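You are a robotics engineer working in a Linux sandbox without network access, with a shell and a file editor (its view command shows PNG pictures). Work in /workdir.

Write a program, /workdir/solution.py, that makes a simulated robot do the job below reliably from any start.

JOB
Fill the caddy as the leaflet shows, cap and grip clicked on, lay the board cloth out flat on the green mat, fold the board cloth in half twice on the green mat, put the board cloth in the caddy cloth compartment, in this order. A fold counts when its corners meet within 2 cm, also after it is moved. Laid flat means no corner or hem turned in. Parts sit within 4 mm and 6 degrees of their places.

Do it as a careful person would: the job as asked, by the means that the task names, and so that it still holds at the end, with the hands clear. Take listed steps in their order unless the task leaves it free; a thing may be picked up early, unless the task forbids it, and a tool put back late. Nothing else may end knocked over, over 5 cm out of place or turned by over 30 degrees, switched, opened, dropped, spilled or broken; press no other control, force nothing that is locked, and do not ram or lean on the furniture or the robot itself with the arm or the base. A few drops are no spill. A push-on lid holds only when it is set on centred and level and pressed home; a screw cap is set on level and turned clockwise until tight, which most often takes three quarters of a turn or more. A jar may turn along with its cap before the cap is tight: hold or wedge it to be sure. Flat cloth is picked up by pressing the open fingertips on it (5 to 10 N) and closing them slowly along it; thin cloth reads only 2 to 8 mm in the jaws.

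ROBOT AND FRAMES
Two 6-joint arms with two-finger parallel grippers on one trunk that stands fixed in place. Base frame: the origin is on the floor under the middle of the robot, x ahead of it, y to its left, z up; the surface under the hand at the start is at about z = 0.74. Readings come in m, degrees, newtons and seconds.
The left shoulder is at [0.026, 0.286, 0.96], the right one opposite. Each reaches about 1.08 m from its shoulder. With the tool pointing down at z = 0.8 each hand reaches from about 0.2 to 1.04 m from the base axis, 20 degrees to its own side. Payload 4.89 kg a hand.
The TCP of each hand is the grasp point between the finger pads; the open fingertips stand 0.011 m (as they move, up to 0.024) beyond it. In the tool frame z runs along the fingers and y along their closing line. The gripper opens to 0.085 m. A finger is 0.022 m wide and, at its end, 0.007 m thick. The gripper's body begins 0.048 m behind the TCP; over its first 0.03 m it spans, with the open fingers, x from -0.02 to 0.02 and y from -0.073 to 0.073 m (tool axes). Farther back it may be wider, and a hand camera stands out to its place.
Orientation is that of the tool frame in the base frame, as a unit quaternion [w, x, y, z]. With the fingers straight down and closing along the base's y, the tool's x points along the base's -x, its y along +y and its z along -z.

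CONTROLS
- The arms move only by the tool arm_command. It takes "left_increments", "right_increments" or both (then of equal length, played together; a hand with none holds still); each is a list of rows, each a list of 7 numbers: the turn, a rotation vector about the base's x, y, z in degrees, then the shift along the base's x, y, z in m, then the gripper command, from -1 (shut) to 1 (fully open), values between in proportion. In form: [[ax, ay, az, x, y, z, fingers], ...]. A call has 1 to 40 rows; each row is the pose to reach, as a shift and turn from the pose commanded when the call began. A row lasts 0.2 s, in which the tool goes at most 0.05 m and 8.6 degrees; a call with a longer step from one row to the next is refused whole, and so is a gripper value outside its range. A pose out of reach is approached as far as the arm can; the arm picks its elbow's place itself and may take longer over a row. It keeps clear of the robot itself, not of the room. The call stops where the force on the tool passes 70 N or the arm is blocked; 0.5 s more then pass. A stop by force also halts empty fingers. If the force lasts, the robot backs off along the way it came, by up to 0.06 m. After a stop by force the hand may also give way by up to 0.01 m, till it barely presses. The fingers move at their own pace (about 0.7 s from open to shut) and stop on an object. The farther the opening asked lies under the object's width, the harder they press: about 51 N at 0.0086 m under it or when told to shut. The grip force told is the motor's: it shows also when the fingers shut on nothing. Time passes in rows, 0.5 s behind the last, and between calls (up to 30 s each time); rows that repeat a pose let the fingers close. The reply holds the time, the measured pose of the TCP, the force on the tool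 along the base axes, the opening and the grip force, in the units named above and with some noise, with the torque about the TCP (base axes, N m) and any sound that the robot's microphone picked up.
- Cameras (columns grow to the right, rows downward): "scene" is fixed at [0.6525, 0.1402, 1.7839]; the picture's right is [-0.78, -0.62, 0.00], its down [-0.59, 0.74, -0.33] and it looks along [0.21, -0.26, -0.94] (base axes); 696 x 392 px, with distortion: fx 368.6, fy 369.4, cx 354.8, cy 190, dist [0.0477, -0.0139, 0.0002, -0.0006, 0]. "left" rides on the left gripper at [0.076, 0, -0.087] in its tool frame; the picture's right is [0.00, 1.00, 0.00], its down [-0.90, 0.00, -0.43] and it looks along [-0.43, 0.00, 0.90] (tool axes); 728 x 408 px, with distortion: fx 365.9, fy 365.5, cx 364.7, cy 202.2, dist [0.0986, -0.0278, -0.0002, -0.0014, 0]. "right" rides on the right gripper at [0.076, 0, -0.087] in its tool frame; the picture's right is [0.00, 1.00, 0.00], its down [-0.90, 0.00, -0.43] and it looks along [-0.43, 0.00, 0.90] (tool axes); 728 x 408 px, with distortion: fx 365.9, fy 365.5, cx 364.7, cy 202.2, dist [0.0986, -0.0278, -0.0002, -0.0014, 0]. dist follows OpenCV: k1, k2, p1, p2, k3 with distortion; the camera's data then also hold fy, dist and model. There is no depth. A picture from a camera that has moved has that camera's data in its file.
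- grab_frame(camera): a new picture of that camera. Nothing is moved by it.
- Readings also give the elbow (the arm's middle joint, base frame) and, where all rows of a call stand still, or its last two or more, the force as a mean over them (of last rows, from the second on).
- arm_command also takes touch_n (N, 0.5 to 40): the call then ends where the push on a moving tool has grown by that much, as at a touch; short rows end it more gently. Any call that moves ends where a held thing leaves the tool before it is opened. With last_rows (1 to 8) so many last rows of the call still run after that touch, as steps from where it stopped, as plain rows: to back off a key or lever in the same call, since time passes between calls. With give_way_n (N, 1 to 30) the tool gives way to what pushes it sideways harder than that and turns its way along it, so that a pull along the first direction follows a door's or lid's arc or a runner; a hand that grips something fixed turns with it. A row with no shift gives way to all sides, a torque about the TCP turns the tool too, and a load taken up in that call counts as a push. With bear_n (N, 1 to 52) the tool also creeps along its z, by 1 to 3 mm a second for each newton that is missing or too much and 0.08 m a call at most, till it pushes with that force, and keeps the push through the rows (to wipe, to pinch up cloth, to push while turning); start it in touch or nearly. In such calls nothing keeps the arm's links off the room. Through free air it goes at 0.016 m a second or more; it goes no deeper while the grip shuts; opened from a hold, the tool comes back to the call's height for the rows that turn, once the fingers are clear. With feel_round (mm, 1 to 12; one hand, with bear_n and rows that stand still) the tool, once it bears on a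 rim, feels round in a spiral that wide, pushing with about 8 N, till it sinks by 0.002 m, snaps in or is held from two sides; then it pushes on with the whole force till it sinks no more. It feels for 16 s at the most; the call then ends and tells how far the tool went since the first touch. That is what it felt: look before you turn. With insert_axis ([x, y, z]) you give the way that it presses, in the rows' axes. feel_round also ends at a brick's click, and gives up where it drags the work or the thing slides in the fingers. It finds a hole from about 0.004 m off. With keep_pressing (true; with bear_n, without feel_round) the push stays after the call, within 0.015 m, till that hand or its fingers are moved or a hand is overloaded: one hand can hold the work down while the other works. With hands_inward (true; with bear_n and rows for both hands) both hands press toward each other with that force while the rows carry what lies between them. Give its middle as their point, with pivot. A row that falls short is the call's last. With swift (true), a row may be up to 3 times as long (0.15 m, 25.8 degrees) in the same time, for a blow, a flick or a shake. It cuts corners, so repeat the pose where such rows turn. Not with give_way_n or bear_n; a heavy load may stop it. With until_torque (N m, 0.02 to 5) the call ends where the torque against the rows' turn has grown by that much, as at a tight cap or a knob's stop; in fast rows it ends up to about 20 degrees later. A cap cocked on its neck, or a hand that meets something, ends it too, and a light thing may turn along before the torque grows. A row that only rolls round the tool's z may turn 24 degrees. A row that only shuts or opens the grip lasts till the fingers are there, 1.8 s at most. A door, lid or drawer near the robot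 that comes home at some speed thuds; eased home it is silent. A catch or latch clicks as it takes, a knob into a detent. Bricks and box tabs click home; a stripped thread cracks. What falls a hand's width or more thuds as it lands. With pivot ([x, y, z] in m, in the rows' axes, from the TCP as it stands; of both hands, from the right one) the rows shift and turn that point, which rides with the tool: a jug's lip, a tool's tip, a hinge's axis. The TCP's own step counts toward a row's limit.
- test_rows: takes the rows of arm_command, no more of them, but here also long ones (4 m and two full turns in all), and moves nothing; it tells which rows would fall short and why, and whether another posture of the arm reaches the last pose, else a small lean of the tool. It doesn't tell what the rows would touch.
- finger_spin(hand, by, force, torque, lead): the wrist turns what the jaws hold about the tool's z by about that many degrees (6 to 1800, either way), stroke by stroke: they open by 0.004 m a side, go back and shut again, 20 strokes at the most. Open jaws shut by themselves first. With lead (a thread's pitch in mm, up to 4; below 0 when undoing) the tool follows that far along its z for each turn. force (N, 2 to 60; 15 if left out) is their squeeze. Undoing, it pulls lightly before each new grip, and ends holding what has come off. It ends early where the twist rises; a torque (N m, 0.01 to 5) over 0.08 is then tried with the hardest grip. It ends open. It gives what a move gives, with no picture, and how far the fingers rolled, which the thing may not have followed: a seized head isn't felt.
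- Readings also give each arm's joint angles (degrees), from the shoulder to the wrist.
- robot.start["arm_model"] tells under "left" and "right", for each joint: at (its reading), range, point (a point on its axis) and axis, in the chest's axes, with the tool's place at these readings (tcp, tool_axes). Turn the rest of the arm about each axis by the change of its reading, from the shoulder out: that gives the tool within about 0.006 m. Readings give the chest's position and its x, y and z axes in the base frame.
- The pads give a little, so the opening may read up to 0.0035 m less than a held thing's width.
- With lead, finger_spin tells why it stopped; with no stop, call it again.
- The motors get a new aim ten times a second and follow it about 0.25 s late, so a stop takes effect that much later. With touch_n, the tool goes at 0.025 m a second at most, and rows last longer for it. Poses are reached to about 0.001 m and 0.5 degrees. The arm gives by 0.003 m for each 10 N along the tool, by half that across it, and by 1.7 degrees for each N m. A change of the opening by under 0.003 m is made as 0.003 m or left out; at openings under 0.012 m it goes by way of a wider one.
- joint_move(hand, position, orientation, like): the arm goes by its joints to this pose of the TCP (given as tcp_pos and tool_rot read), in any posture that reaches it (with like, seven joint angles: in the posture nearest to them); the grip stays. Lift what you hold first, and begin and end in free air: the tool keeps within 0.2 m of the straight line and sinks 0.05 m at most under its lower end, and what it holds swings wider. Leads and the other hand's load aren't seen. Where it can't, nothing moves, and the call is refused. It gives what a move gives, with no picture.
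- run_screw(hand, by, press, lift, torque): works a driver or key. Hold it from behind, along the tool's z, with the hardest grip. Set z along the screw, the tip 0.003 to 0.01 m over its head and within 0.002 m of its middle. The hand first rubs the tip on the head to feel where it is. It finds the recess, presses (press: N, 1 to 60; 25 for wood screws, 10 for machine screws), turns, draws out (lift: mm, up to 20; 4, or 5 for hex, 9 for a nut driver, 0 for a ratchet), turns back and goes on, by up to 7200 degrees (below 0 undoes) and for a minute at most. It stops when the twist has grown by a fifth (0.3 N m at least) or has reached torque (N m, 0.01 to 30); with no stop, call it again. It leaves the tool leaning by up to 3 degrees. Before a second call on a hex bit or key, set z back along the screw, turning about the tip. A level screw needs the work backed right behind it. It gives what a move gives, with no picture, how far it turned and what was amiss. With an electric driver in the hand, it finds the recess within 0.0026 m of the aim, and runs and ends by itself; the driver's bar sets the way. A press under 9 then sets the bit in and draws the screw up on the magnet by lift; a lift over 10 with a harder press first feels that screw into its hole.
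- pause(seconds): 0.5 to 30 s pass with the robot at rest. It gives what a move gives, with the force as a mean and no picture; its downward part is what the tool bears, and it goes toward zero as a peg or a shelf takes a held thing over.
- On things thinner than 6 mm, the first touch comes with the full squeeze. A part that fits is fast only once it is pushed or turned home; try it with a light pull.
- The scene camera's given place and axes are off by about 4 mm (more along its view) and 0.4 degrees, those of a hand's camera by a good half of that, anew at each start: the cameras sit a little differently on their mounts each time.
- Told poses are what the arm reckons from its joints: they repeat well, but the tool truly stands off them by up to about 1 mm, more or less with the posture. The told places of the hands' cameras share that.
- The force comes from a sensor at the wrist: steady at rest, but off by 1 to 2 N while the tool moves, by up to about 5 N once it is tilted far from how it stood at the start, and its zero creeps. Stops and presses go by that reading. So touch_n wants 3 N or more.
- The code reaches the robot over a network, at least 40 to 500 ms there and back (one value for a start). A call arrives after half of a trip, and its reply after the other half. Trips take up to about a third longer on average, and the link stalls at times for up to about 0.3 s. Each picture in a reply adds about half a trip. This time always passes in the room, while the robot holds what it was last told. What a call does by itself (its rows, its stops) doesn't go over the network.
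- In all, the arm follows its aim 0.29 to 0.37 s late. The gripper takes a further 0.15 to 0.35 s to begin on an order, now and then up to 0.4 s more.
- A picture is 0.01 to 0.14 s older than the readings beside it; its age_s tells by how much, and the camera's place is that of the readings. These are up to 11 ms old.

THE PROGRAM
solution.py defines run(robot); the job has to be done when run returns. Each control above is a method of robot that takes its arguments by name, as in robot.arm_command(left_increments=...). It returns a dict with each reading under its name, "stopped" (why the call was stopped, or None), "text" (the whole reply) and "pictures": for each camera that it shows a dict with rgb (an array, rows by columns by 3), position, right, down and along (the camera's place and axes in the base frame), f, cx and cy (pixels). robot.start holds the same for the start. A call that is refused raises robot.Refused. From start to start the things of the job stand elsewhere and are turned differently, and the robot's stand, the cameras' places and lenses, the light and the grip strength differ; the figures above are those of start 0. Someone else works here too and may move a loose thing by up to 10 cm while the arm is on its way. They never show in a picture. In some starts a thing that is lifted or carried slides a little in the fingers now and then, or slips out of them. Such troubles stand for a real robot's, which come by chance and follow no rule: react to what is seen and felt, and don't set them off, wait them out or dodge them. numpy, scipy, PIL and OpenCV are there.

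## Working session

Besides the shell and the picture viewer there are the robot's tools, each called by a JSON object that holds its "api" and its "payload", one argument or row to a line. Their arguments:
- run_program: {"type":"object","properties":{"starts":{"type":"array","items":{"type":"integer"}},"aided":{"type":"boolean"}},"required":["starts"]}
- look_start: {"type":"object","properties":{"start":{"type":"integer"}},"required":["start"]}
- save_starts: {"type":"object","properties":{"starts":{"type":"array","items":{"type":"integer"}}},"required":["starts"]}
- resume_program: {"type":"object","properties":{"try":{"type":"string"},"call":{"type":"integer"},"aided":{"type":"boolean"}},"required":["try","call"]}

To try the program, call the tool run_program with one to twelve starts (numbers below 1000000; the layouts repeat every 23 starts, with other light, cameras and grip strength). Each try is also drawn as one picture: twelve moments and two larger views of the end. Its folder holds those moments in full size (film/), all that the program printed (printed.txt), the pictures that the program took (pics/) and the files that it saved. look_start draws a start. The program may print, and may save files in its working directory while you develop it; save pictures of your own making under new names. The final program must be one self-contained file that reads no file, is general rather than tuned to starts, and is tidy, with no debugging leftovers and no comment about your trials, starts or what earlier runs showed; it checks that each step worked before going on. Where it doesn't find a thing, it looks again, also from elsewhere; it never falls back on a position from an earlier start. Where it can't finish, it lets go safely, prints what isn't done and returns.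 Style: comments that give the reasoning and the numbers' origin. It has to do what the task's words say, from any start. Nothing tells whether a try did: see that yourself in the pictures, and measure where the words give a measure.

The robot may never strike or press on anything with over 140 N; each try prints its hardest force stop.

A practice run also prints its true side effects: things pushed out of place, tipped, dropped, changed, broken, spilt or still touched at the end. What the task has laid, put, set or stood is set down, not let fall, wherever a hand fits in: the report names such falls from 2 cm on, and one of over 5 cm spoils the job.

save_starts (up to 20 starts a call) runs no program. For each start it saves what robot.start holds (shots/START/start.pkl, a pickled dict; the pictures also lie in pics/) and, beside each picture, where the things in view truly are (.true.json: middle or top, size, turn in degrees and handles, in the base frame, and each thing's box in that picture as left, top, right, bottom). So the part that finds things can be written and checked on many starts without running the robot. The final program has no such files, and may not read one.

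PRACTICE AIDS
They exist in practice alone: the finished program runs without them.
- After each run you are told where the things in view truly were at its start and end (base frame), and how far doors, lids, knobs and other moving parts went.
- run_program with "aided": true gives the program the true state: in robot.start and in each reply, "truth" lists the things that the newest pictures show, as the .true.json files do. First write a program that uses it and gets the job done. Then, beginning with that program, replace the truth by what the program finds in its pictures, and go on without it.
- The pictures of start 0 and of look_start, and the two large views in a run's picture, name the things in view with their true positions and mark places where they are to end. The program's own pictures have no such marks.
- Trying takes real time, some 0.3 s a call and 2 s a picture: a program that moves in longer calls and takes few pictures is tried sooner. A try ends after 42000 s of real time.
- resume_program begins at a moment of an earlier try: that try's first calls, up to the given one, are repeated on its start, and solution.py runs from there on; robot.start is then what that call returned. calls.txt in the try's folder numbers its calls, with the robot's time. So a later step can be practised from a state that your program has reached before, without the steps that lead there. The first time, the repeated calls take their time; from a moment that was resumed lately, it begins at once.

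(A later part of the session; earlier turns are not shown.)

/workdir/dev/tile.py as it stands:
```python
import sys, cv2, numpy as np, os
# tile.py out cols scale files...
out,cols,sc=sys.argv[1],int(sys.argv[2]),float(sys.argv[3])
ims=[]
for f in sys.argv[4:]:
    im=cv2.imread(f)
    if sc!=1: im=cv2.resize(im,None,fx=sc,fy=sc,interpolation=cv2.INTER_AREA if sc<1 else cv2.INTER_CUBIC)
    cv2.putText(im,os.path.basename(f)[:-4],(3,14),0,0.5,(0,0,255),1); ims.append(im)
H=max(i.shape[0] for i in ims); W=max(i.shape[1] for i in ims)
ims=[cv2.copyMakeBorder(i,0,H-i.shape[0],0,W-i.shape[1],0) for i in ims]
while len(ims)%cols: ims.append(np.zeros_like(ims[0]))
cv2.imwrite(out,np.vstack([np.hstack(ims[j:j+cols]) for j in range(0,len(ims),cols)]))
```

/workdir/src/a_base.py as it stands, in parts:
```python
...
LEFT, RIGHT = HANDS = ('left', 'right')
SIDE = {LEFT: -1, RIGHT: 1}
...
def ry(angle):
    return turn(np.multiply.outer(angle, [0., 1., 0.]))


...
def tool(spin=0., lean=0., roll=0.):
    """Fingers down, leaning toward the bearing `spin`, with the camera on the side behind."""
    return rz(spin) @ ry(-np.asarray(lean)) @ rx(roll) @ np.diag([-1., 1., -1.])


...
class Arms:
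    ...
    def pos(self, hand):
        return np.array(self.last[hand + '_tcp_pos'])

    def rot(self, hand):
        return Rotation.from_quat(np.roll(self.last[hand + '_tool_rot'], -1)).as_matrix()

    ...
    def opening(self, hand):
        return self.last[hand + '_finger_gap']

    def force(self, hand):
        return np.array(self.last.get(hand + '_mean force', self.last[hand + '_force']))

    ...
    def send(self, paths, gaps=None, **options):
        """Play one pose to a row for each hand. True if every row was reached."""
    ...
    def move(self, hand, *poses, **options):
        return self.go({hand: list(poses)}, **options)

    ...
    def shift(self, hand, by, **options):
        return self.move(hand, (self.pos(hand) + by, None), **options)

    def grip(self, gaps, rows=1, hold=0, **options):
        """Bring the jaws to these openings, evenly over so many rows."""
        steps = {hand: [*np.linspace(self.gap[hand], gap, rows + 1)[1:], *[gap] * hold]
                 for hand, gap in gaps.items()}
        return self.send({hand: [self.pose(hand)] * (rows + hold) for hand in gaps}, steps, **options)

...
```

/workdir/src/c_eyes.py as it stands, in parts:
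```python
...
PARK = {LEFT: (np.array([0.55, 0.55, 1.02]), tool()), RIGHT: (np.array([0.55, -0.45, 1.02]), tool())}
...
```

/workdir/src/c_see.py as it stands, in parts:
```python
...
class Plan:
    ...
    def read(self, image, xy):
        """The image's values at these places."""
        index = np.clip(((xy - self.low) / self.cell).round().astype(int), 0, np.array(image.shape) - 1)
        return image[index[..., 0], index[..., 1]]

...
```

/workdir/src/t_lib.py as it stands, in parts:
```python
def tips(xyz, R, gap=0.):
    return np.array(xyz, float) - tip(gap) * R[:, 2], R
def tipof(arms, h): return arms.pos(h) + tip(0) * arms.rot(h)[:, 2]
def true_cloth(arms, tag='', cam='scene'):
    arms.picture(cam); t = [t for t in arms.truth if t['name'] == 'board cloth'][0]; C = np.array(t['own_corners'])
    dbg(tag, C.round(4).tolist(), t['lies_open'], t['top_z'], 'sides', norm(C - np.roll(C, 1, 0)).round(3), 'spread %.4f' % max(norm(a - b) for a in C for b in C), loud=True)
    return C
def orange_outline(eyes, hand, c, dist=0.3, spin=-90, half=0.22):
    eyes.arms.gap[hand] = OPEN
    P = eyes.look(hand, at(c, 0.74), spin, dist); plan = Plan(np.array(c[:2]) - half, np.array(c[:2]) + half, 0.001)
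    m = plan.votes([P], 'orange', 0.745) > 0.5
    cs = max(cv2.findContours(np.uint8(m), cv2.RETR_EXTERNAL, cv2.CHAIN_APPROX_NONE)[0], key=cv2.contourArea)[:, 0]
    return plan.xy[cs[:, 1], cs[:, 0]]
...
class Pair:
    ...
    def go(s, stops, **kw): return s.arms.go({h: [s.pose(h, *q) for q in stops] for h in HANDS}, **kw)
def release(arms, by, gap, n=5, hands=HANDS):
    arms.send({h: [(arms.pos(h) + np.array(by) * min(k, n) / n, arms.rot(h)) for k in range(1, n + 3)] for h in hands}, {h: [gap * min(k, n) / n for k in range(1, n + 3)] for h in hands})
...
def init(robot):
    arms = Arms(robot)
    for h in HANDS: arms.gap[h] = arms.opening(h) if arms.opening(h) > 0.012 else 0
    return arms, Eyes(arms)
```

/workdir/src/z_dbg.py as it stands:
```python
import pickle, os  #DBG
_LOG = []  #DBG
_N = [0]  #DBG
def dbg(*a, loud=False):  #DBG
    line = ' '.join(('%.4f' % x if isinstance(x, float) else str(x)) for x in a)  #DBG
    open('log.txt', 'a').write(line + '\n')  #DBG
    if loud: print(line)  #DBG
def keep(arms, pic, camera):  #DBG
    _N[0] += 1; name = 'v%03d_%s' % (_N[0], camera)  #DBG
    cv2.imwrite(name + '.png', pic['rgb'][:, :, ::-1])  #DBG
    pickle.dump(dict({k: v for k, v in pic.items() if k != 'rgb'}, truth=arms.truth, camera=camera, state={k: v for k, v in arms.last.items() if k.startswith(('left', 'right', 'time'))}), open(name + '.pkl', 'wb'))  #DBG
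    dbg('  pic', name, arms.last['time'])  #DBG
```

View /workdir/dev/a.png

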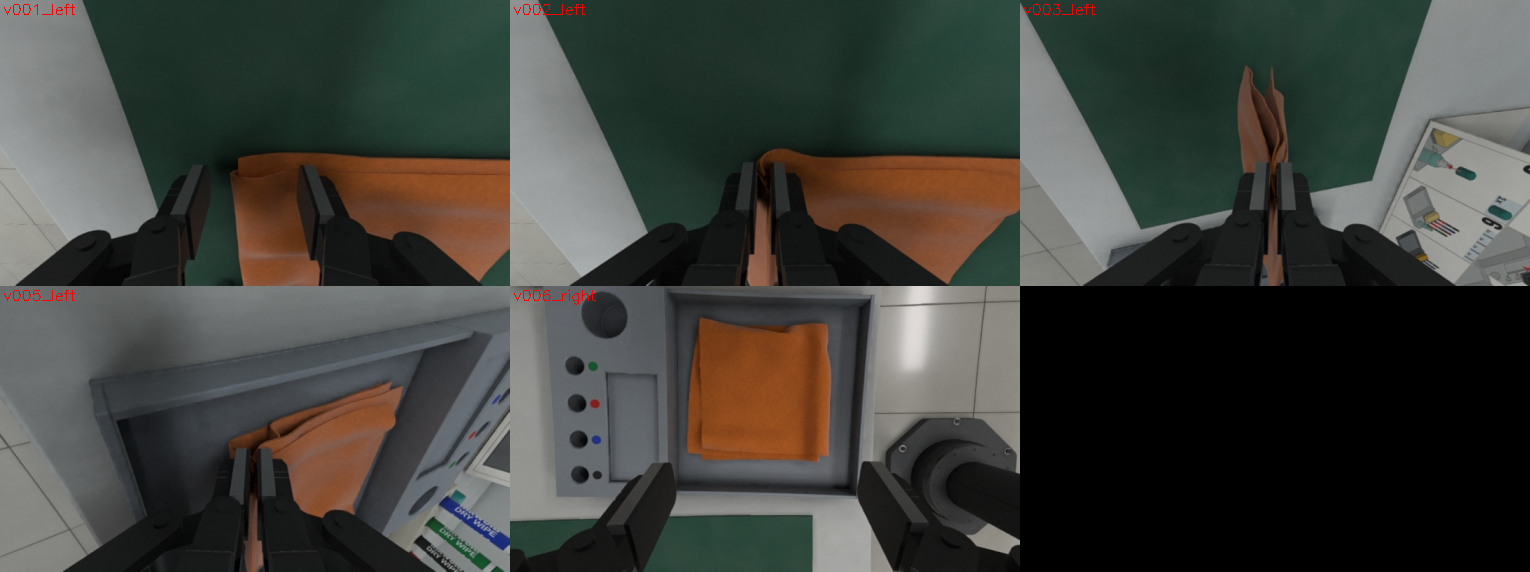

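```bash
cd /workdir; cat > src/t_f.py <<'EOF'
def run(robot):
    arms, eyes = init(robot); L, Rr = HANDS
    x, y = 0.695, 0.010; G = 0.03; inside = 0.023
    pose = lambda h, x, y, z, T, g=0.: tips([x, y - SIDE[h] * 0.059, z], ry(-T) @ tool(SIDE[h] * 90, 11), g)
    arms.gap.update({h: G for h in HANDS}); xm = x + inside - G / 2; T = -4
    arms.go({h: [pose(h, xm, y - SIDE[h] * 0.05, 0.88, T, G), pose(h, xm, y, 0.80, T, G), pose(h, xm, y, 0.76, T, G)] for h in HANDS}, hold=1)
    for h in HANDS: arms.move(h, pose(h, xm, y, 0.735, T, G), touch_n=4)
    n = 6
    arms.send({h: [(arms.pos(h) + [G / 2 * min(k, n) / n * 0.9, 0, 0], arms.rot(h)) for k in range(1, n + 3)] for h in HANDS}, {h: [G * (1 - min(k, n) / n) for k in range(1, n + 3)] for h in HANDS}, bear_n=8, insert_axis=[0, 0, -1])
    print([(arms.opening(h), tipof(arms, h)) for h in HANDS]); true_cloth(arms, 'pinched', L)
    xm = tipof(arms, L)[0]
    arms.go({h: [pose(h, xm + 0.01, y, 0.78, 0), pose(h, xm + 0.04, y, 0.85, 5), pose(h, xm + 0.07, y, 0.92, 10)] for h in HANDS}, step=0.02, hold=2); true_cloth(arms, 'hang', L); print([arms.opening(h) for h in HANDS])
    cx, cy = 0.705, -0.298
    arms.go({h: pose(h, cx + 0.075, cy, 0.93, 10) for h in HANDS}, step=0.03, hold=2, ease=True)
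    arms.go({h: [pose(h, cx + x, cy, z, t) for x, z, t in [(0.095, 0.895, 10), (0.085, 0.875, 10), (0.05, 0.86, 15), (0.005, 0.83, 15), (-0.04, 0.78, 20), (-0.055, 0.76, 20)]] for h in HANDS}, step=0.015, hold=1); true_cloth(arms, 'down', L)
    arms.grip({h: 0.022 for h in HANDS}, rows=2)
    arms.go({h: [(arms.pos(h) + [-0.014, 0, 0.034], None), (arms.pos(h) + [-0.03, 0, 0.12], None)] for h in HANDS}, step=0.02); arms.move(L, PARK[L])
    O = orange_outline(eyes, Rr, [cx, cy], 0.3, 90); true_cloth(arms, 'stowed')
EOF
dev/build.sh a_base.py z_dbg.py b_things.py c_see.py c_eyes.py t_lib.py t_f.py
```

```text
986 ../solution.py
```

{"api": "resume_program", "payload": {
  "try": "052_start9",
  "call": 106,
  "aided": true
}}

```text
start 9: the program ran to its end; ended at 338 s after 16 calls; force stops 0; side effects: none; picture: runs/056_start9/film.png
truly, at the start (base frame, m): kit caddy middle [0.881, -0.304, 0.758], turned -89.0 degrees; kit pen middle [0.945, -0.528, 0.812], turned -90.0 degrees; kit pen middle [0.945, -0.436, 0.812], turned -90.0 degrees; kit pen middle [0.945, -0.574, 0.812], turned -90.0 degrees; kit pen middle [0.945, -0.482, 0.812], turned -90.0 degrees; cleaner bottle middle [0.956, -0.623, 0.798], turned 35.0 degrees; eraser pad middle [0.653, -0.49, 0.751], turned -156.0 degrees; spray cap middle [1.027, -0.49, 0.755], turned 69.0 degrees; eraser grip middle [0.789, -0.506, 0.751], turned -138.0 degrees; board cloth middle [0.882, 0.263, 0.758], its own corners [[0.772, 0.229, 0.742], [0.879, 0.228, 0.741], [0.927, 0.386, 0.745], [0.921, 0.161, 0.743]], 30% lying open; green mat top [0.835, 0.008, 0.742], turned -90.0 degrees; caddy cloth compartment top [0.829, -0.305, 0.744], turned -89.0 degrees
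truly, at the end (base frame, m): kit caddy middle [0.757, -0.299, 0.758], turned -92.0 degrees; kit pen middle [0.945, -0.528, 0.812], turned -90.0 degrees; kit pen middle [0.945, -0.436, 0.812], turned -90.0 degrees; kit pen middle [0.945, -0.574, 0.812], turned -90.0 degrees; kit pen middle [0.945, -0.482, 0.812], turned -90.0 degrees; cleaner bottle middle [0.956, -0.623, 0.798], turned 35.0 degrees; eraser pad middle [0.653, -0.49, 0.751], turned -156.0 degrees; spray cap middle [1.027, -0.49, 0.755], turned 69.0 degrees; eraser grip middle [0.789, -0.506, 0.751], turned -138.0 degrees; board cloth middle [0.734, -0.333, 0.756], its own corners [[0.805, -0.277, 0.78], [0.804, -0.284, 0.775], [0.79, -0.289, 0.746], [0.798, -0.288, 0.768]], 23% lying open; green mat top [0.835, 0.008, 0.742], turned -90.0 degrees; caddy cloth compartment top [0.705, -0.298, 0.744], turned -92.0 degrees
[(0.0, array([0.7167, 0.069 , 0.7456])), (0.0052, array([ 0.7153, -0.0485,  0.7463]))]
pinched [[0.848, 0.083, 0.744], [0.848, 0.076, 0.743], [0.844, 0.078, 0.743], [0.839, 0.076, 0.748]] 0.2600 0.7600 sides [0.012 0.007 0.004 0.007] spread 0.0121
hang [[0.808, 0.006, 0.743], [0.802, -0.008, 0.743], [0.789, -0.007, 0.746], [0.814, 0.004, 0.755]] 0.0900 0.9280 sides [0.014 0.015 0.013 0.029] spread 0.0288
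[0.0, 0.0032]
down [[0.829, -0.268, 0.772], [0.82, -0.276, 0.774], [0.791, -0.317, 0.751], [0.832, -0.282, 0.774]] 0.1000 0.9300 sides [0.014 0.012 0.055 0.059] spread 0.0655
stowed [[0.805, -0.277, 0.78], [0.804, -0.284, 0.775], [0.79, -0.289, 0.746], [0.798, -0.288, 0.768]] 0.2300 0.7840 sides [0.018 0.009 0.033 0.023] spread 0.0391
```

```bash
cd /workdir; cat > src/t_f.py <<'EOF'
def run(robot):
    arms, eyes = init(robot); L, Rr = HANDS
    x, y = 0.695, 0.010; G = 0.06; inside = 0.052
    pose = lambda h, x, y, z, T, g=0.: tips([x, y - SIDE[h] * 0.059, z], ry(-T) @ tool(SIDE[h] * 90, 11), g)
    arms.gap.update({h: G for h in HANDS}); xm = x + inside - G / 2; T = -3
    arms.go({h: [pose(h, xm, y - SIDE[h] * 0.05, 0.88, T, G), pose(h, xm, y, 0.80, T, G), pose(h, xm, y, 0.76, T, G)] for h in HANDS}, hold=1)
    for h in HANDS: arms.move(h, pose(h, xm, y, 0.735, T, G), touch_n=4)
    n = 10
    arms.send({h: [(arms.pos(h) + [(G - 0.007) / 2 * min(k, n) / n, 0, 0], arms.rot(h)) for k in range(1, n + 3)] for h in HANDS}, {h: [G * (1 - min(k, n) / n) for k in range(1, n + 3)] for h in HANDS}, bear_n=8, insert_axis=[0, 0, -1])
    print([(arms.opening(h), tipof(arms, h)) for h in HANDS]); true_cloth(arms, 'pinched', L)
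    xm = tipof(arms, L)[0]
    arms.go({h: [pose(h, xm + 0.01, y, 0.78, 0), pose(h, xm + 0.04, y, 0.85, 5), pose(h, xm + 0.07, y, 0.92, 10)] for h in HANDS}, step=0.02, hold=2); true_cloth(arms, 'hang', L); print([arms.opening(h) for h in HANDS])
    cx, cy = 0.705, -0.298
    arms.go({h: pose(h, cx + 0.075, cy, 0.92, 10) for h in HANDS}, step=0.03, hold=2, ease=True)
    arms.go({h: [pose(h, cx + x, cy, z, t) for x, z, t in [(0.085, 0.875, 10), (0.08, 0.855, 10), (0.05, 0.835, 10), (0.01, 0.805, 10), (-0.025, 0.77, 5), (-0.04, 0.755, 0)]] for h in HANDS}, step=0.015, hold=1); true_cloth(arms, 'down', L)
    release(arms, [-0.012, 0, 0], 0.035)
    arms.go({h: (arms.pos(h) + [0, 0, 0.12], None) for h in HANDS}, step=0.02); arms.move(L, PARK[L])
    O = orange_outline(eyes, Rr, [cx, cy], 0.3, 90); true_cloth(arms, 'stowed')
EOF
dev/build.sh a_base.py z_dbg.py b_things.py c_see.py c_eyes.py t_lib.py t_f.py
```

```text
986 ../solution.py
```

{"api": "resume_program", "payload": {
  "try": "052_start9",
  "call": 106,
  "aided": true
}}

```text
start 9: the program ran to its end; ended at 339 s after 16 calls; force stops 0; side effects: none; picture: runs/057_start9/film.png
truly, at the start (base frame, m): kit caddy middle [0.881, -0.304, 0.758], turned -89.0 degrees; kit pen middle [0.945, -0.528, 0.812], turned -90.0 degrees; kit pen middle [0.945, -0.436, 0.812], turned -90.0 degrees; kit pen middle [0.945, -0.574, 0.812], turned -90.0 degrees; kit pen middle [0.945, -0.482, 0.812], turned -90.0 degrees; cleaner bottle middle [0.956, -0.623, 0.798], turned 35.0 degrees; eraser pad middle [0.653, -0.49, 0.751], turned -156.0 degrees; spray cap middle [1.027, -0.49, 0.755], turned 69.0 degrees; eraser grip middle [0.789, -0.506, 0.751], turned -138.0 degrees; board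 cloth middle [0.882, 0.263, 0.758], its own corners [[0.772, 0.229, 0.742], [0.879, 0.228, 0.741], [0.927, 0.386, 0.745], [0.921, 0.161, 0.743]], 30% lying open; green mat top [0.835, 0.008, 0.742], turned -90.0 degrees; caddy cloth compartment top [0.829, -0.305, 0.744], turned -89.0 degrees
truly, at the end (base frame, m): kit caddy middle [0.757, -0.299, 0.758], turned -92.0 degrees; kit pen middle [0.945, -0.528, 0.812], turned -90.0 degrees; kit pen middle [0.945, -0.436, 0.812], turned -90.0 degrees; kit pen middle [0.945, -0.574, 0.812], turned -90.0 degrees; kit pen middle [0.945, -0.482, 0.812], turned -90.0 degrees; cleaner bottle middle [0.956, -0.623, 0.798], turned 35.0 degrees; eraser pad middle [0.653, -0.49, 0.751], turned -156.0 degrees; spray cap middle [1.027, -0.49, 0.755], turned 69.0 degrees; eraser grip middle [0.789, -0.506, 0.751], turned -138.0 degrees; board cloth middle [0.74, -0.286, 0.755], its own corners [[0.799, -0.231, 0.747], [0.793, -0.215, 0.745], [0.781, -0.21, 0.745], [0.789, -0.247, 0.751]], 23% lying open; green mat top [0.835, 0.008, 0.742], turned -90.0 degrees; caddy cloth compartment top [0.705, -0.298, 0.744], turned -92.0 degrees
[(0.004, array([0.7413, 0.0665, 0.7469])), (0.0064, array([ 0.7417, -0.0463,  0.7473]))]
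pinched [[0.837, 0.089, 0.743], [0.848, 0.077, 0.744], [0.844, 0.078, 0.743], [0.833, 0.082, 0.747]] 0.2100 0.7770 sides [0.009 0.016 0.004 0.012] spread 0.0163
hang [[0.836, 0.091, 0.82], [0.828, 0.086, 0.797], [0.827, 0.084, 0.79], [0.837, 0.073, 0.826]] 0.0800 0.9460 sides [0.019 0.025 0.007 0.039] spread 0.0389
[0.004, 0.0028]
down [[0.801, -0.212, 0.782], [0.793, -0.214, 0.767], [0.789, -0.214, 0.759], [0.801, -0.228, 0.79]] 0.0800 0.9140 sides [0.018 0.017 0.009 0.036] spread 0.0361
stowed [[0.799, -0.231, 0.747], [0.793, -0.215, 0.745], [0.781, -0.21, 0.745], [0.789, -0.247, 0.751]] 0.2300 0.7860 sides [0.019 0.017 0.013 0.038] spread 0.0383
```

```bash
cd /workdir; d=$(ls -d runs/* | tail -1); python3 dev/tile.py dev/a.png 2 0.8 $d/v00*_left.png $d/v00*_right.png
```

```text
(no output)
```

View /workdir/dev/a.png

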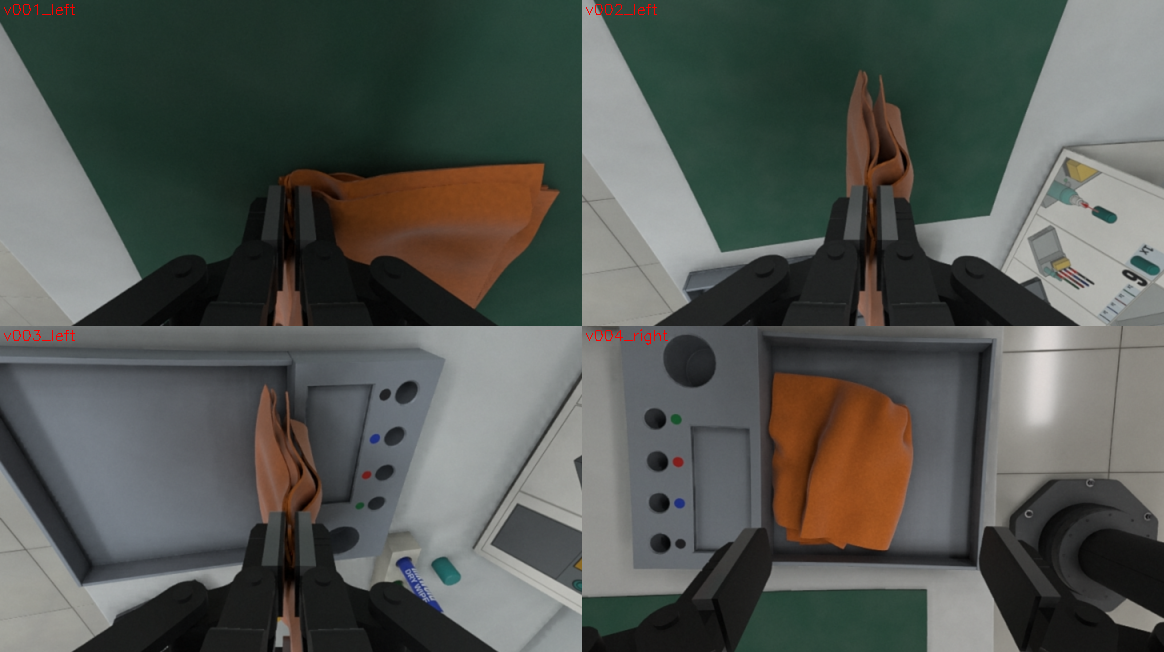

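```bash
cd /workdir; grep -v "pic v" runs/057_start9/log.txt | cut -c1-260; tail -12 runs/057_start9/calls.txt | cut -c1-220; grep '!' runs/056_start9/log.txt | cut -c1-260
```

```text
pinched [[0.837, 0.089, 0.743], [0.848, 0.077, 0.744], [0.844, 0.078, 0.743], [0.833, 0.082, 0.747]] 0.2100 0.7770 sides [0.009 0.016 0.004 0.012] spread 0.0163
hang [[0.836, 0.091, 0.82], [0.828, 0.086, 0.797], [0.827, 0.084, 0.79], [0.837, 0.073, 0.826]] 0.0800 0.9460 sides [0.019 0.025 0.007 0.039] spread 0.0389
   ! 321.4000 left hand out of reach, approached as far as the arm can: row 15 (row 15: joint 3 at its end (1 is at the shoulder); short by 0.005 m and 0.0 degrees)
   ! 323.3000 left hand out of reach, approached as far as the arm can: row 4 (row 4: joint 3 at its end (1 is at the shoulder); short by 0.012 m and 0.0 degrees)
down [[0.801, -0.212, 0.782], [0.793, -0.214, 0.767], [0.789, -0.214, 0.759], [0.801, -0.228, 0.79]] 0.0800 0.9140 sides [0.018 0.017 0.009 0.036] spread 0.0361
   ! 328.5000 left hand out of reach, approached as far as the arm can: row 4 (row 4: joint 3 at its end (1 is at the shoulder); short by 0.018 m and 0.0 degrees)
stowed [[0.799, -0.231, 0.747], [0.793, -0.215, 0.745], [0.781, -0.21, 0.745], [0.789, -0.247, 0.751]] 0.2300 0.7860 sides [0.019 0.017 0.013 0.038] spread 0.0383
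111 312.8 s grab_frame
112 316.6 s arm_command
113 317.1 s grab_frame
114 321.4 s arm_command
115 323.3 s arm_command
116 323.8 s grab_frame
117 326.6 s arm_command
118 328.5 s arm_command
119 333.7 s arm_command
120 337.0 s arm_command
121 337.6 s grab_frame
122 338.4 s grab_frame
   ! 320.7000 left hand out of reach, approached as far as the arm can: row 15 (row 15: joint 3 at its end (1 is at the shoulder); short by 0.008 m and 0.0 degrees)
   ! 322.2000 left hand out of reach, approached as far as the arm can: row 1 (row 1: joint 3 at its end (1 is at the shoulder); short by 0.008 m and 0.0 degrees)
   ! 327.3000 left hand out of reach, approached as far as the arm can: row 4 (row 4: joint 3 at its end (1 is at the shoulder); short by 0.009 m and 0.0 degrees)
```

```bash
cd /workdir; python3 - <<'EOF'
s=open('src/t_f.py').read()
s=s.replace("G = 0.06; inside = 0.052","G = 0.046; inside = 0.038").replace("T = -3","T = 7").replace("n = 10","n = 8")
s=s.replace("pose(h, xm + 0.01, y, 0.78, 0), pose(h, xm + 0.04, y, 0.85, 5), pose(h, xm + 0.07, y, 0.92, 10)","pose(h, xm + 0.01, y, 0.78, 10), pose(h, xm + 0.04, y, 0.85, 15), pose(h, xm + 0.07, y, 0.92, 20)")
s=s.replace("pose(h, cx + 0.075, cy, 0.92, 10)","pose(h, cx + 0.075, cy, 0.92, 20)")
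s=s.replace("[(0.085, 0.875, 10), (0.08, 0.855, 10), (0.05, 0.835, 10), (0.01, 0.805, 10), (-0.025, 0.77, 5), (-0.04, 0.755, 0)]","[(0.085, 0.885, 22), (0.08, 0.862, 22), (0.05, 0.845, 20), (0.01, 0.812, 20), (-0.03, 0.775, 15), (-0.045, 0.757, 15)]")
s=s.replace("release(arms, [-0.012, 0, 0], 0.035)","release(arms, [-0.008, 0, 0], 0.03)")
open('src/t_f.py','w').write(s)
EOF
dev/build.sh a_base.py z_dbg.py b_things.py c_see.py c_eyes.py t_lib.py t_f.py
```

```text
986 ../solution.py
```

{"api": "resume_program", "payload": {
  "try": "052_start9",
  "call": 106,
  "aided": true
}}

```text
start 9: the program ran to its end; ended at 343 s after 16 calls; force stops 0; side effects: none; picture: runs/058_start9/film.png
truly, at the start (base frame, m): kit caddy middle [0.881, -0.304, 0.758], turned -89.0 degrees; kit pen middle [0.945, -0.528, 0.812], turned -90.0 degrees; kit pen middle [0.945, -0.436, 0.812], turned -90.0 degrees; kit pen middle [0.945, -0.574, 0.812], turned -90.0 degrees; kit pen middle [0.945, -0.482, 0.812], turned -90.0 degrees; cleaner bottle middle [0.956, -0.623, 0.798], turned 35.0 degrees; eraser pad middle [0.653, -0.49, 0.751], turned -156.0 degrees; spray cap middle [1.027, -0.49, 0.755], turned 69.0 degrees; eraser grip middle [0.789, -0.506, 0.751], turned -138.0 degrees; board cloth middle [0.882, 0.263, 0.758], its own corners [[0.772, 0.229, 0.742], [0.879, 0.228, 0.741], [0.927, 0.386, 0.745], [0.921, 0.161, 0.743]], 30% lying open; green mat top [0.835, 0.008, 0.742], turned -90.0 degrees; caddy cloth compartment top [0.829, -0.305, 0.744], turned -89.0 degrees
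truly, at the end (base frame, m): kit caddy middle [0.757, -0.299, 0.758], turned -92.0 degrees; kit pen middle [0.945, -0.528, 0.812], turned -90.0 degrees; kit pen middle [0.945, -0.436, 0.812], turned -90.0 degrees; kit pen middle [0.945, -0.574, 0.812], turned -90.0 degrees; kit pen middle [0.945, -0.482, 0.812], turned -90.0 degrees; cleaner bottle middle [0.956, -0.623, 0.798], turned 35.0 degrees; eraser pad middle [0.653, -0.49, 0.751], turned -156.0 degrees; spray cap middle [1.027, -0.49, 0.755], turned 69.0 degrees; eraser grip middle [0.789, -0.506, 0.751], turned -138.0 degrees; board cloth middle [0.71, -0.3, 0.75], its own corners [[0.795, -0.231, 0.745], [0.784, -0.239, 0.745], [0.764, -0.234, 0.745], [0.776, -0.228, 0.746]], 28% lying open; green mat top [0.835, 0.008, 0.742], turned -90.0 degrees; caddy cloth compartment top [0.705, -0.298, 0.744], turned -92.0 degrees
[(0.0088, array([0.7295, 0.0682, 0.7449])), (0.0036, array([ 0.7295, -0.0478,  0.7458]))]
pinched [[0.849, 0.085, 0.743], [0.85, 0.076, 0.744], [0.844, 0.078, 0.743], [0.84, 0.08, 0.747]] 0.2300 0.7660 sides [0.011 0.009 0.006 0.006] spread 0.0112
hang [[0.822, 0.07, 0.778], [0.799, 0.069, 0.777], [0.793, 0.068, 0.781], [0.814, 0.078, 0.804]] 0.0800 0.9350 sides [0.028 0.023 0.007 0.033] spread 0.0327
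[0.008, 0.0036]
down [[0.795, -0.231, 0.745], [0.784, -0.238, 0.745], [0.763, -0.234, 0.745], [0.777, -0.229, 0.746]] 0.2600 0.7760 sides [0.018 0.013 0.021 0.015] spread 0.0321
stowed [[0.795, -0.231, 0.745], [0.784, -0.239, 0.745], [0.764, -0.234, 0.745], [0.776, -0.228, 0.746]] 0.2800 0.7740 sides [0.019 0.014 0.021 0.013] spread 0.0311
```

```bash
cd /workdir; d=$(ls -d runs/* | tail -1); grep '!' $d/log.txt | cut -c1-200; python3 dev/tile.py dev/a.png 2 0.8 $d/v00*_left.png $d/v00*_right.png
```

```text
(no output)
```

View /workdir/dev/a.png

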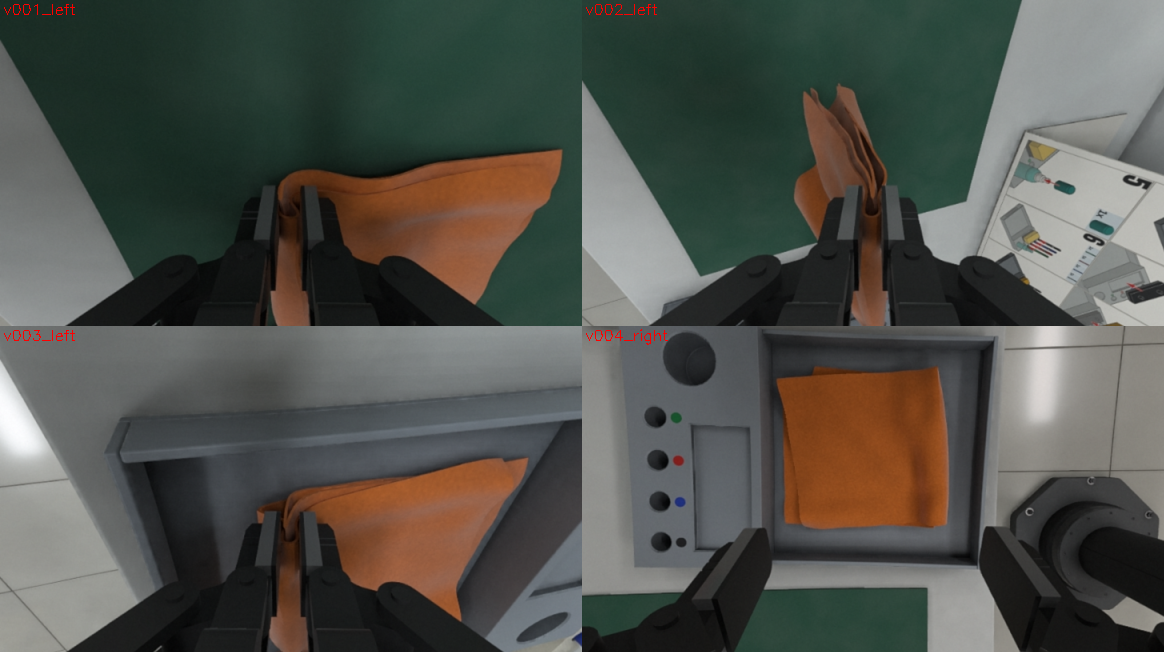

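```bash
cd /workdir; python3 - <<'EOF'
s=open('src/t_f.py').read()
a=s.index("    cx, cy = 0.705"); b=s.index("    release(")
s=s[:a]+'''    cx, cy = 0.705, -0.298; W = 0.802; Lt = 0.849 - xm - 0.004
    arms.go({h: pose(h, W - 0.05, cy, 0.935, 25) for h in HANDS}, step=0.03, hold=2, ease=True)
    arms.go({h: [pose(h, W - 0.04, cy, 0.893, 25), pose(h, W + 0.002, cy, 0.893, 28)] for h in HANDS}, step=0.012, hold=1); true_cloth(arms, 'wall', L)
    arms.go({h: [pose(h, W - 0.002, cy, 0.87, 28)] + [pose(h, W - 0.004 - Lt * np.sin(np.radians(a)), cy, 0.747 + Lt * np.cos(np.radians(a)), 28 - a / 8) for a in (10, 25, 40, 55, 70, 85)] for h in HANDS}, step=0.012, hold=1); true_cloth(arms, 'down', L)
'''+s[b:]
s=s.replace("release(arms, [-0.008, 0, 0], 0.03)","release(arms, [-0.017, 0, 0.004], 0.04)")
open('src/t_f.py','w').write(s)
EOF
dev/build.sh a_base.py z_dbg.py b_things.py c_see.py c_eyes.py t_lib.py t_f.py
```

```text
987 ../solution.py
```

{"api": "resume_program", "payload": {
  "try": "052_start9",
  "call": 106,
  "aided": true
}}

```text
start 9: the program ran to its end; ended at 346 s after 18 calls; force stops 0; side effects: none; picture: runs/059_start9/film.png
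truly, at the start (base frame, m): kit caddy middle [0.881, -0.304, 0.758], turned -89.0 degrees; kit pen middle [0.945, -0.528, 0.812], turned -90.0 degrees; kit pen middle [0.945, -0.436, 0.812], turned -90.0 degrees; kit pen middle [0.945, -0.574, 0.812], turned -90.0 degrees; kit pen middle [0.945, -0.482, 0.812], turned -90.0 degrees; cleaner bottle middle [0.956, -0.623, 0.798], turned 35.0 degrees; eraser pad middle [0.653, -0.49, 0.751], turned -156.0 degrees; spray cap middle [1.027, -0.49, 0.755], turned 69.0 degrees; eraser grip middle [0.789, -0.506, 0.751], turned -138.0 degrees; board cloth middle [0.882, 0.263, 0.758], its own corners [[0.772, 0.229, 0.742], [0.879, 0.228, 0.741], [0.927, 0.386, 0.745], [0.921, 0.161, 0.743]], 30% lying open; green mat top [0.835, 0.008, 0.742], turned -90.0 degrees; caddy cloth compartment top [0.829, -0.305, 0.744], turned -89.0 degrees
truly, at the end (base frame, m): kit caddy middle [0.757, -0.299, 0.758], turned -92.0 degrees; kit pen middle [0.945, -0.528, 0.812], turned -90.0 degrees; kit pen middle [0.945, -0.436, 0.812], turned -90.0 degrees; kit pen middle [0.945, -0.574, 0.812], turned -90.0 degrees; kit pen middle [0.945, -0.482, 0.812], turned -90.0 degrees; cleaner bottle middle [0.956, -0.623, 0.798], turned 35.0 degrees; eraser pad middle [0.653, -0.49, 0.751], turned -156.0 degrees; spray cap middle [1.027, -0.49, 0.755], turned 69.0 degrees; eraser grip middle [0.789, -0.506, 0.751], turned -138.0 degrees; board cloth middle [0.72, -0.3, 0.75], its own corners [[0.802, -0.235, 0.746], [0.792, -0.238, 0.745], [0.781, -0.237, 0.745], [0.789, -0.228, 0.745]], 27% lying open; green mat top [0.835, 0.008, 0.742], turned -90.0 degrees; caddy cloth compartment top [0.705, -0.298, 0.744], turned -92.0 degrees
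[(0.0088, array([0.7295, 0.0682, 0.7449])), (0.0036, array([ 0.7295, -0.0478,  0.7458]))]
pinched [[0.849, 0.085, 0.743], [0.85, 0.076, 0.744], [0.844, 0.078, 0.743], [0.84, 0.08, 0.747]] 0.2300 0.7660 sides [0.011 0.009 0.006 0.006] spread 0.0112
hang [[0.822, 0.07, 0.778], [0.799, 0.069, 0.777], [0.793, 0.068, 0.781], [0.814, 0.078, 0.804]] 0.0800 0.9350 sides [0.028 0.023 0.007 0.033] spread 0.0327
[0.008, 0.0036]
wall [[0.804, -0.229, 0.758], [0.794, -0.234, 0.757], [0.791, -0.235, 0.76], [0.824, -0.226, 0.792]] 0.0800 0.9140 sides [0.04  0.011 0.004 0.047] spread 0.0468
down [[0.8, -0.234, 0.746], [0.791, -0.238, 0.746], [0.78, -0.237, 0.745], [0.785, -0.235, 0.751]] 0.2300 0.7790 sides [0.016 0.01  0.011 0.008] spread 0.0202
stowed [[0.802, -0.235, 0.746], [0.792, -0.238, 0.745], [0.781, -0.237, 0.745], [0.789, -0.228, 0.745]] 0.2700 0.7780 sides [0.015 0.01  0.011 0.012] spread 0.0211
```

```bash
cd /workdir; d=$(ls -d runs/* | tail -1); grep '!' $d/log.txt | cut -c1-200; python3 dev/tile.py dev/a.png 2 0.8 $d/v00[2-9]_left.png $d/v00*_right.png
```

```text
(no output)
```

View /workdir/dev/a.png

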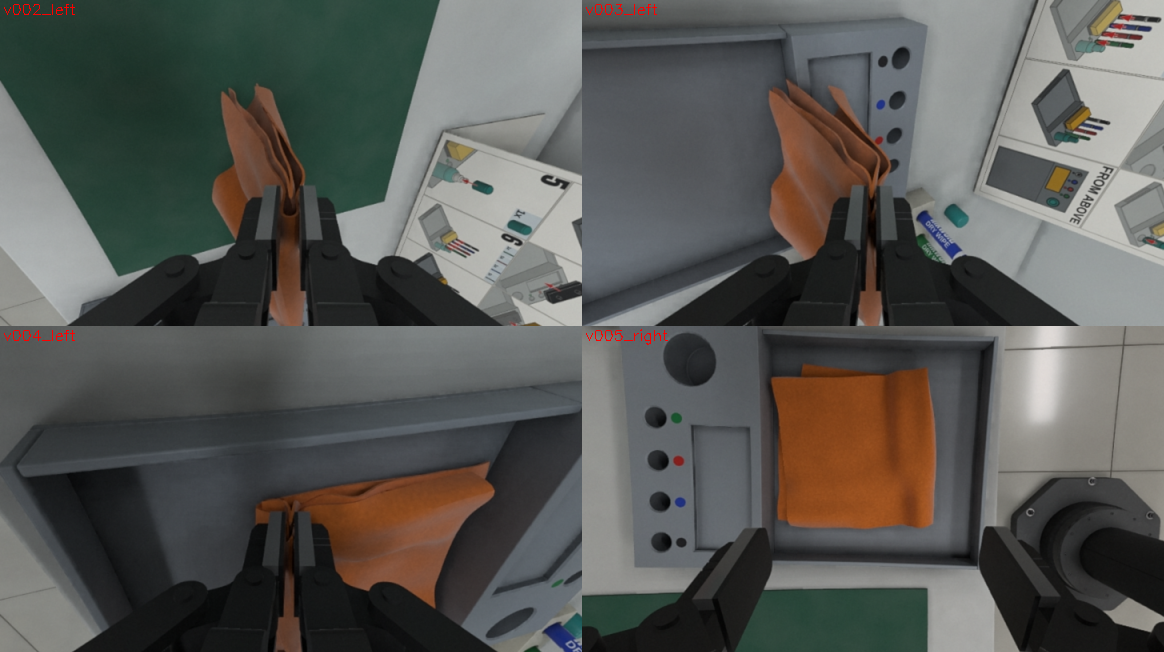

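```bash
cd /workdir; python3 - <<'EOF'
s=open('src/t_f.py').read()
s=s.replace("G = 0.046; inside = 0.038","G = 0.032; inside = 0.023").replace("T = 7","T = 8").replace("n = 8","n = 6")
s=s.replace("    x, y = 0.695, 0.010;","    O = orange_outline(eyes, LEFT, [0.77, 0.01], 0.3); print([O[abs(O[:, 1] - y) < 0.008, 0].min().round(3) for y in np.arange(-0.055, 0.08, 0.02)])\n    x, y = 0.695, 0.010;")
s=s.replace("pose(h, W - 0.04, cy, 0.893, 25), pose(h, W + 0.002, cy, 0.893, 28)","pose(h, W - 0.04, cy, 0.897, 25), pose(h, W + 0.008, cy, 0.897, 30)").replace("pose(h, W - 0.002, cy, 0.87, 28)","pose(h, W + 0.006, cy, 0.88, 30)")
open('src/t_f.py','w').write(s)
EOF
dev/build.sh a_base.py z_dbg.py b_things.py c_see.py c_eyes.py t_lib.py t_f.py
```

```text
988 ../solution.py
```

{"api": "resume_program", "payload": {
  "try": "052_start9",
  "call": 106,
  "aided": true
}}

```text
start 9: the program ran to its end; ended at 347 s after 20 calls; force stops 0; side effects: none; picture: runs/060_start9/film.png
truly, at the start (base frame, m): kit caddy middle [0.881, -0.304, 0.758], turned -89.0 degrees; kit pen middle [0.945, -0.528, 0.812], turned -90.0 degrees; kit pen middle [0.945, -0.436, 0.812], turned -90.0 degrees; kit pen middle [0.945, -0.574, 0.812], turned -90.0 degrees; kit pen middle [0.945, -0.482, 0.812], turned -90.0 degrees; cleaner bottle middle [0.956, -0.623, 0.798], turned 35.0 degrees; eraser pad middle [0.653, -0.49, 0.751], turned -156.0 degrees; spray cap middle [1.027, -0.49, 0.755], turned 69.0 degrees; eraser grip middle [0.789, -0.506, 0.751], turned -138.0 degrees; board cloth middle [0.882, 0.263, 0.758], its own corners [[0.772, 0.229, 0.742], [0.879, 0.228, 0.741], [0.927, 0.386, 0.745], [0.921, 0.161, 0.743]], 30% lying open; green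 mat top [0.835, 0.008, 0.742], turned -90.0 degrees; caddy cloth compartment top [0.829, -0.305, 0.744], turned -89.0 degrees
truly, at the end (base frame, m): kit caddy middle [0.757, -0.299, 0.758], turned -92.0 degrees; kit pen middle [0.945, -0.528, 0.812], turned -90.0 degrees; kit pen middle [0.945, -0.436, 0.812], turned -90.0 degrees; kit pen middle [0.945, -0.574, 0.812], turned -90.0 degrees; kit pen middle [0.945, -0.482, 0.812], turned -90.0 degrees; cleaner bottle middle [0.956, -0.623, 0.798], turned 35.0 degrees; eraser pad middle [0.653, -0.49, 0.751], turned -156.0 degrees; spray cap middle [1.027, -0.49, 0.755], turned 69.0 degrees; eraser grip middle [0.789, -0.506, 0.751], turned -138.0 degrees; board cloth middle [0.733, -0.323, 0.757], its own corners [[0.754, -0.297, 0.745], [0.749, -0.313, 0.745], [0.737, -0.301, 0.745], [0.793, -0.297, 0.745]], 22% lying open; green mat top [0.835, 0.008, 0.742], turned -90.0 degrees; caddy cloth compartment top [0.705, -0.298, 0.744], turned -92.0 degrees
[np.float64(0.696), np.float64(0.696), np.float64(0.695), np.float64(0.695), np.float64(0.695), np.float64(0.695), np.float64(0.694)]
[(0.0, array([0.7136, 0.0682, 0.7455])), (0.0044, array([ 0.7138, -0.0486,  0.7454]))]
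pinched [[0.847, 0.083, 0.744], [0.848, 0.076, 0.744], [0.844, 0.078, 0.743], [0.838, 0.077, 0.748]] 0.2600 0.7600 sides [0.012 0.007 0.005 0.008] spread 0.0115
hang [[0.847, 0.083, 0.744], [0.847, 0.077, 0.744], [0.843, 0.078, 0.743], [0.839, 0.077, 0.748]] 0.2300 0.8030 sides [0.011 0.006 0.004 0.006] spread 0.0108
[0.0, 0.0044]
wall [[0.775, -0.295, 0.748], [0.763, -0.305, 0.745], [0.757, -0.305, 0.745], [0.793, -0.297, 0.745]] 0.1100 0.9080 sides [0.018 0.016 0.006 0.037] spread 0.0369
down [[0.754, -0.297, 0.745], [0.75, -0.313, 0.745], [0.739, -0.301, 0.745], [0.792, -0.298, 0.745]] 0.2100 0.7830 sides [0.038 0.016 0.016 0.053] spread 0.0531
stowed [[0.754, -0.297, 0.745], [0.749, -0.313, 0.745], [0.737, -0.301, 0.745], [0.793, -0.297, 0.745]] 0.2200 0.7830 sides [0.039 0.017 0.017 0.056] spread 0.0561
```

```bash
cd /workdir; d=$(ls -d runs/* | tail -1); grep '!' $d/log.txt | cut -c1-200; python3 dev/tile.py dev/a.png 3 0.7 $d/v00[2-9]_left.png $d/v00*_right.png
```

```text
   ! 316.2000 stopped in row 3 (left hand): the held thing left the tool; the commanded pose is now the measured one
```

View /workdir/dev/a.png

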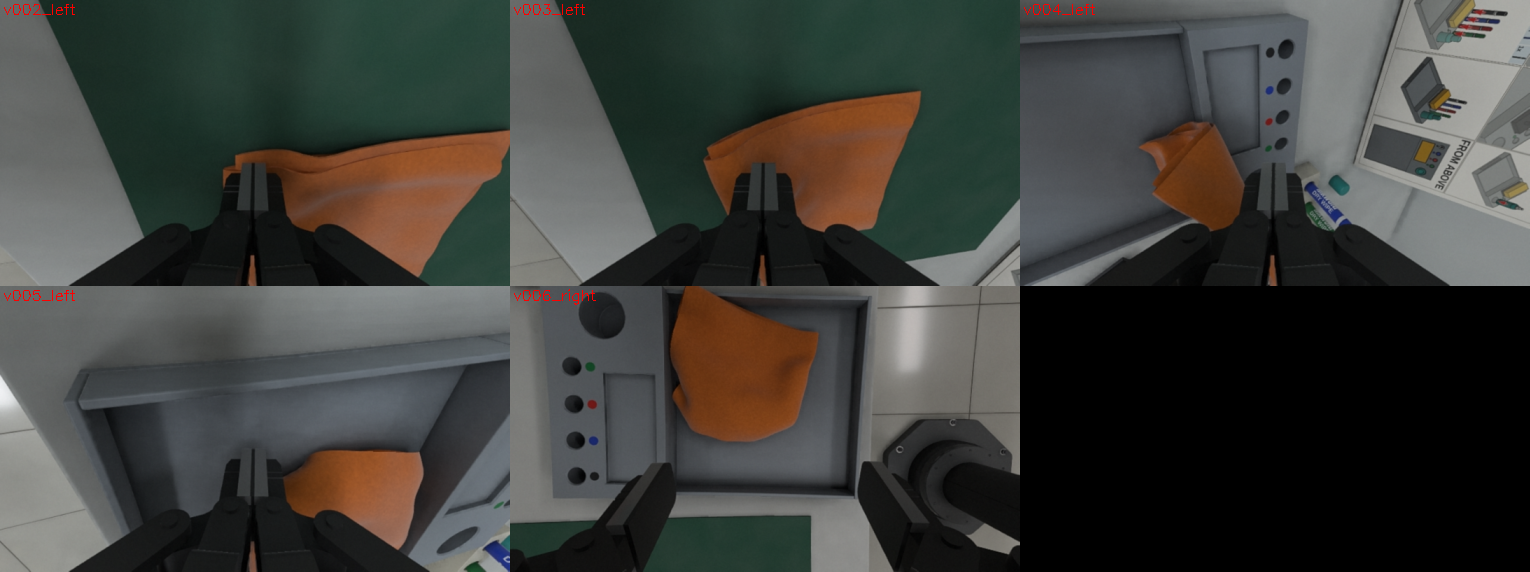

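```bash
cd /workdir; cat > src/t_f.py <<'EOF'
def spine(O):
    y = (O[:, 1].max() + O[:, 1].min()) / 2
    return O[abs(O[:, 1] - y) < 0.02, 0].min(), y
def run(robot):
    arms, eyes = init(robot); L, Rr = HANDS
    x, y = 0.695, 0.010; G = 0.046; inside = 0.034; T = 5; R = ry(-T) @ tool(-90)
    arms.gap[L] = G; xm = x + inside - G / 2
    arms.move(L, tips([xm, y, 0.85], R, G), tips([xm, y, 0.76], R, G), hold=1); arms.move(L, tips([xm, y, 0.735], R, G), touch_n=4)
    n = 8
    arms.send({L: [(arms.pos(L) + [(G - 0.007) / 2 * min(k, n) / n, 0, 0], R) for k in range(1, n + 3)]}, {L: [G * (1 - min(k, n) / n) for k in range(1, n + 3)]}, bear_n=8, insert_axis=[0, 0, -1])
    print(arms.opening(L), tipof(arms, L)); true_cloth(arms, 'pinched', L)
    p = arms.pos(L); arms.move(L, (p + [0, 0, 0.005], R), (p + [0.55 - x, 0, 0.003], R), step=0.012, hold=1); true_cloth(arms, 'pulled', L)
    release(arms, [-0.015, 0, 0], 0.04, hands=[L]); arms.shift(L, [0, 0, 0.1])
    O = orange_outline(eyes, LEFT, [0.64, 0.01], 0.3); x, y = spine(O); print(x, y, O.min(0), O.max(0)); true_cloth(arms, 'edge')
    pose = lambda h, x, y, z, T, g=0.: tips([x, y - SIDE[h] * 0.059, z], ry(-T) @ tool(SIDE[h] * 90, 11), g)
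    y -= 0.002; arms.gap.update({L: 0.05, Rr: 0.05})
    arms.go({h: [pose(h, 0.56, y - SIDE[h] * 0.05, 0.9, 40), pose(h, 0.53, y, 0.80, 65), pose(h, 0.53, y, 0.745, 65), pose(h, 0.580, y, 0.743, 65)] for h in HANDS}, step=0.025, hold=1)
    arms.grip({h: 0 for h in HANDS}, rows=5, hold=2); print([(arms.opening(h), arms.force(h)) for h in HANDS]); true_cloth(arms, 'faces', L)
    arms.go({h: [pose(h, 0.59, y, 0.78, 55), pose(h, 0.63, y, 0.85, 30), pose(h, 0.68, y, 0.92, 20)] for h in HANDS}, step=0.02, hold=2); true_cloth(arms, 'hang', L)
    cx, cy = 0.705, -0.298; W = 0.802
    arms.go({h: pose(h, W - 0.05, cy, 0.92, 25) for h in HANDS}, step=0.03, hold=2, ease=True)
    arms.go({h: [pose(h, x, cy, z, t) for x, z, t in [(W - 0.04, 0.875, 25), (W, 0.875, 28), (W, 0.858, 28), (W - 0.03, 0.845, 25), (W - 0.075, 0.815, 25), (W - 0.125, 0.775, 28), (W - 0.15, 0.76, 30)]] for h in HANDS}, step=0.015, hold=1); true_cloth(arms, 'down', L)
    arms.grip({h: 0.022 for h in HANDS}, rows=2)
    arms.go({h: [(arms.pos(h) + [-0.02, 0, 0.034], None), (arms.pos(h) + [-0.04, 0, 0.12], None)] for h in HANDS}, step=0.02); arms.move(L, PARK[L])
    O = orange_outline(eyes, Rr, [cx, cy], 0.3, 90); true_cloth(arms, 'stowed')
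EOF
dev/build.sh a_base.py z_dbg.py b_things.py c_see.py c_eyes.py t_lib.py t_f.py
```

```text
993 ../solution.py
```

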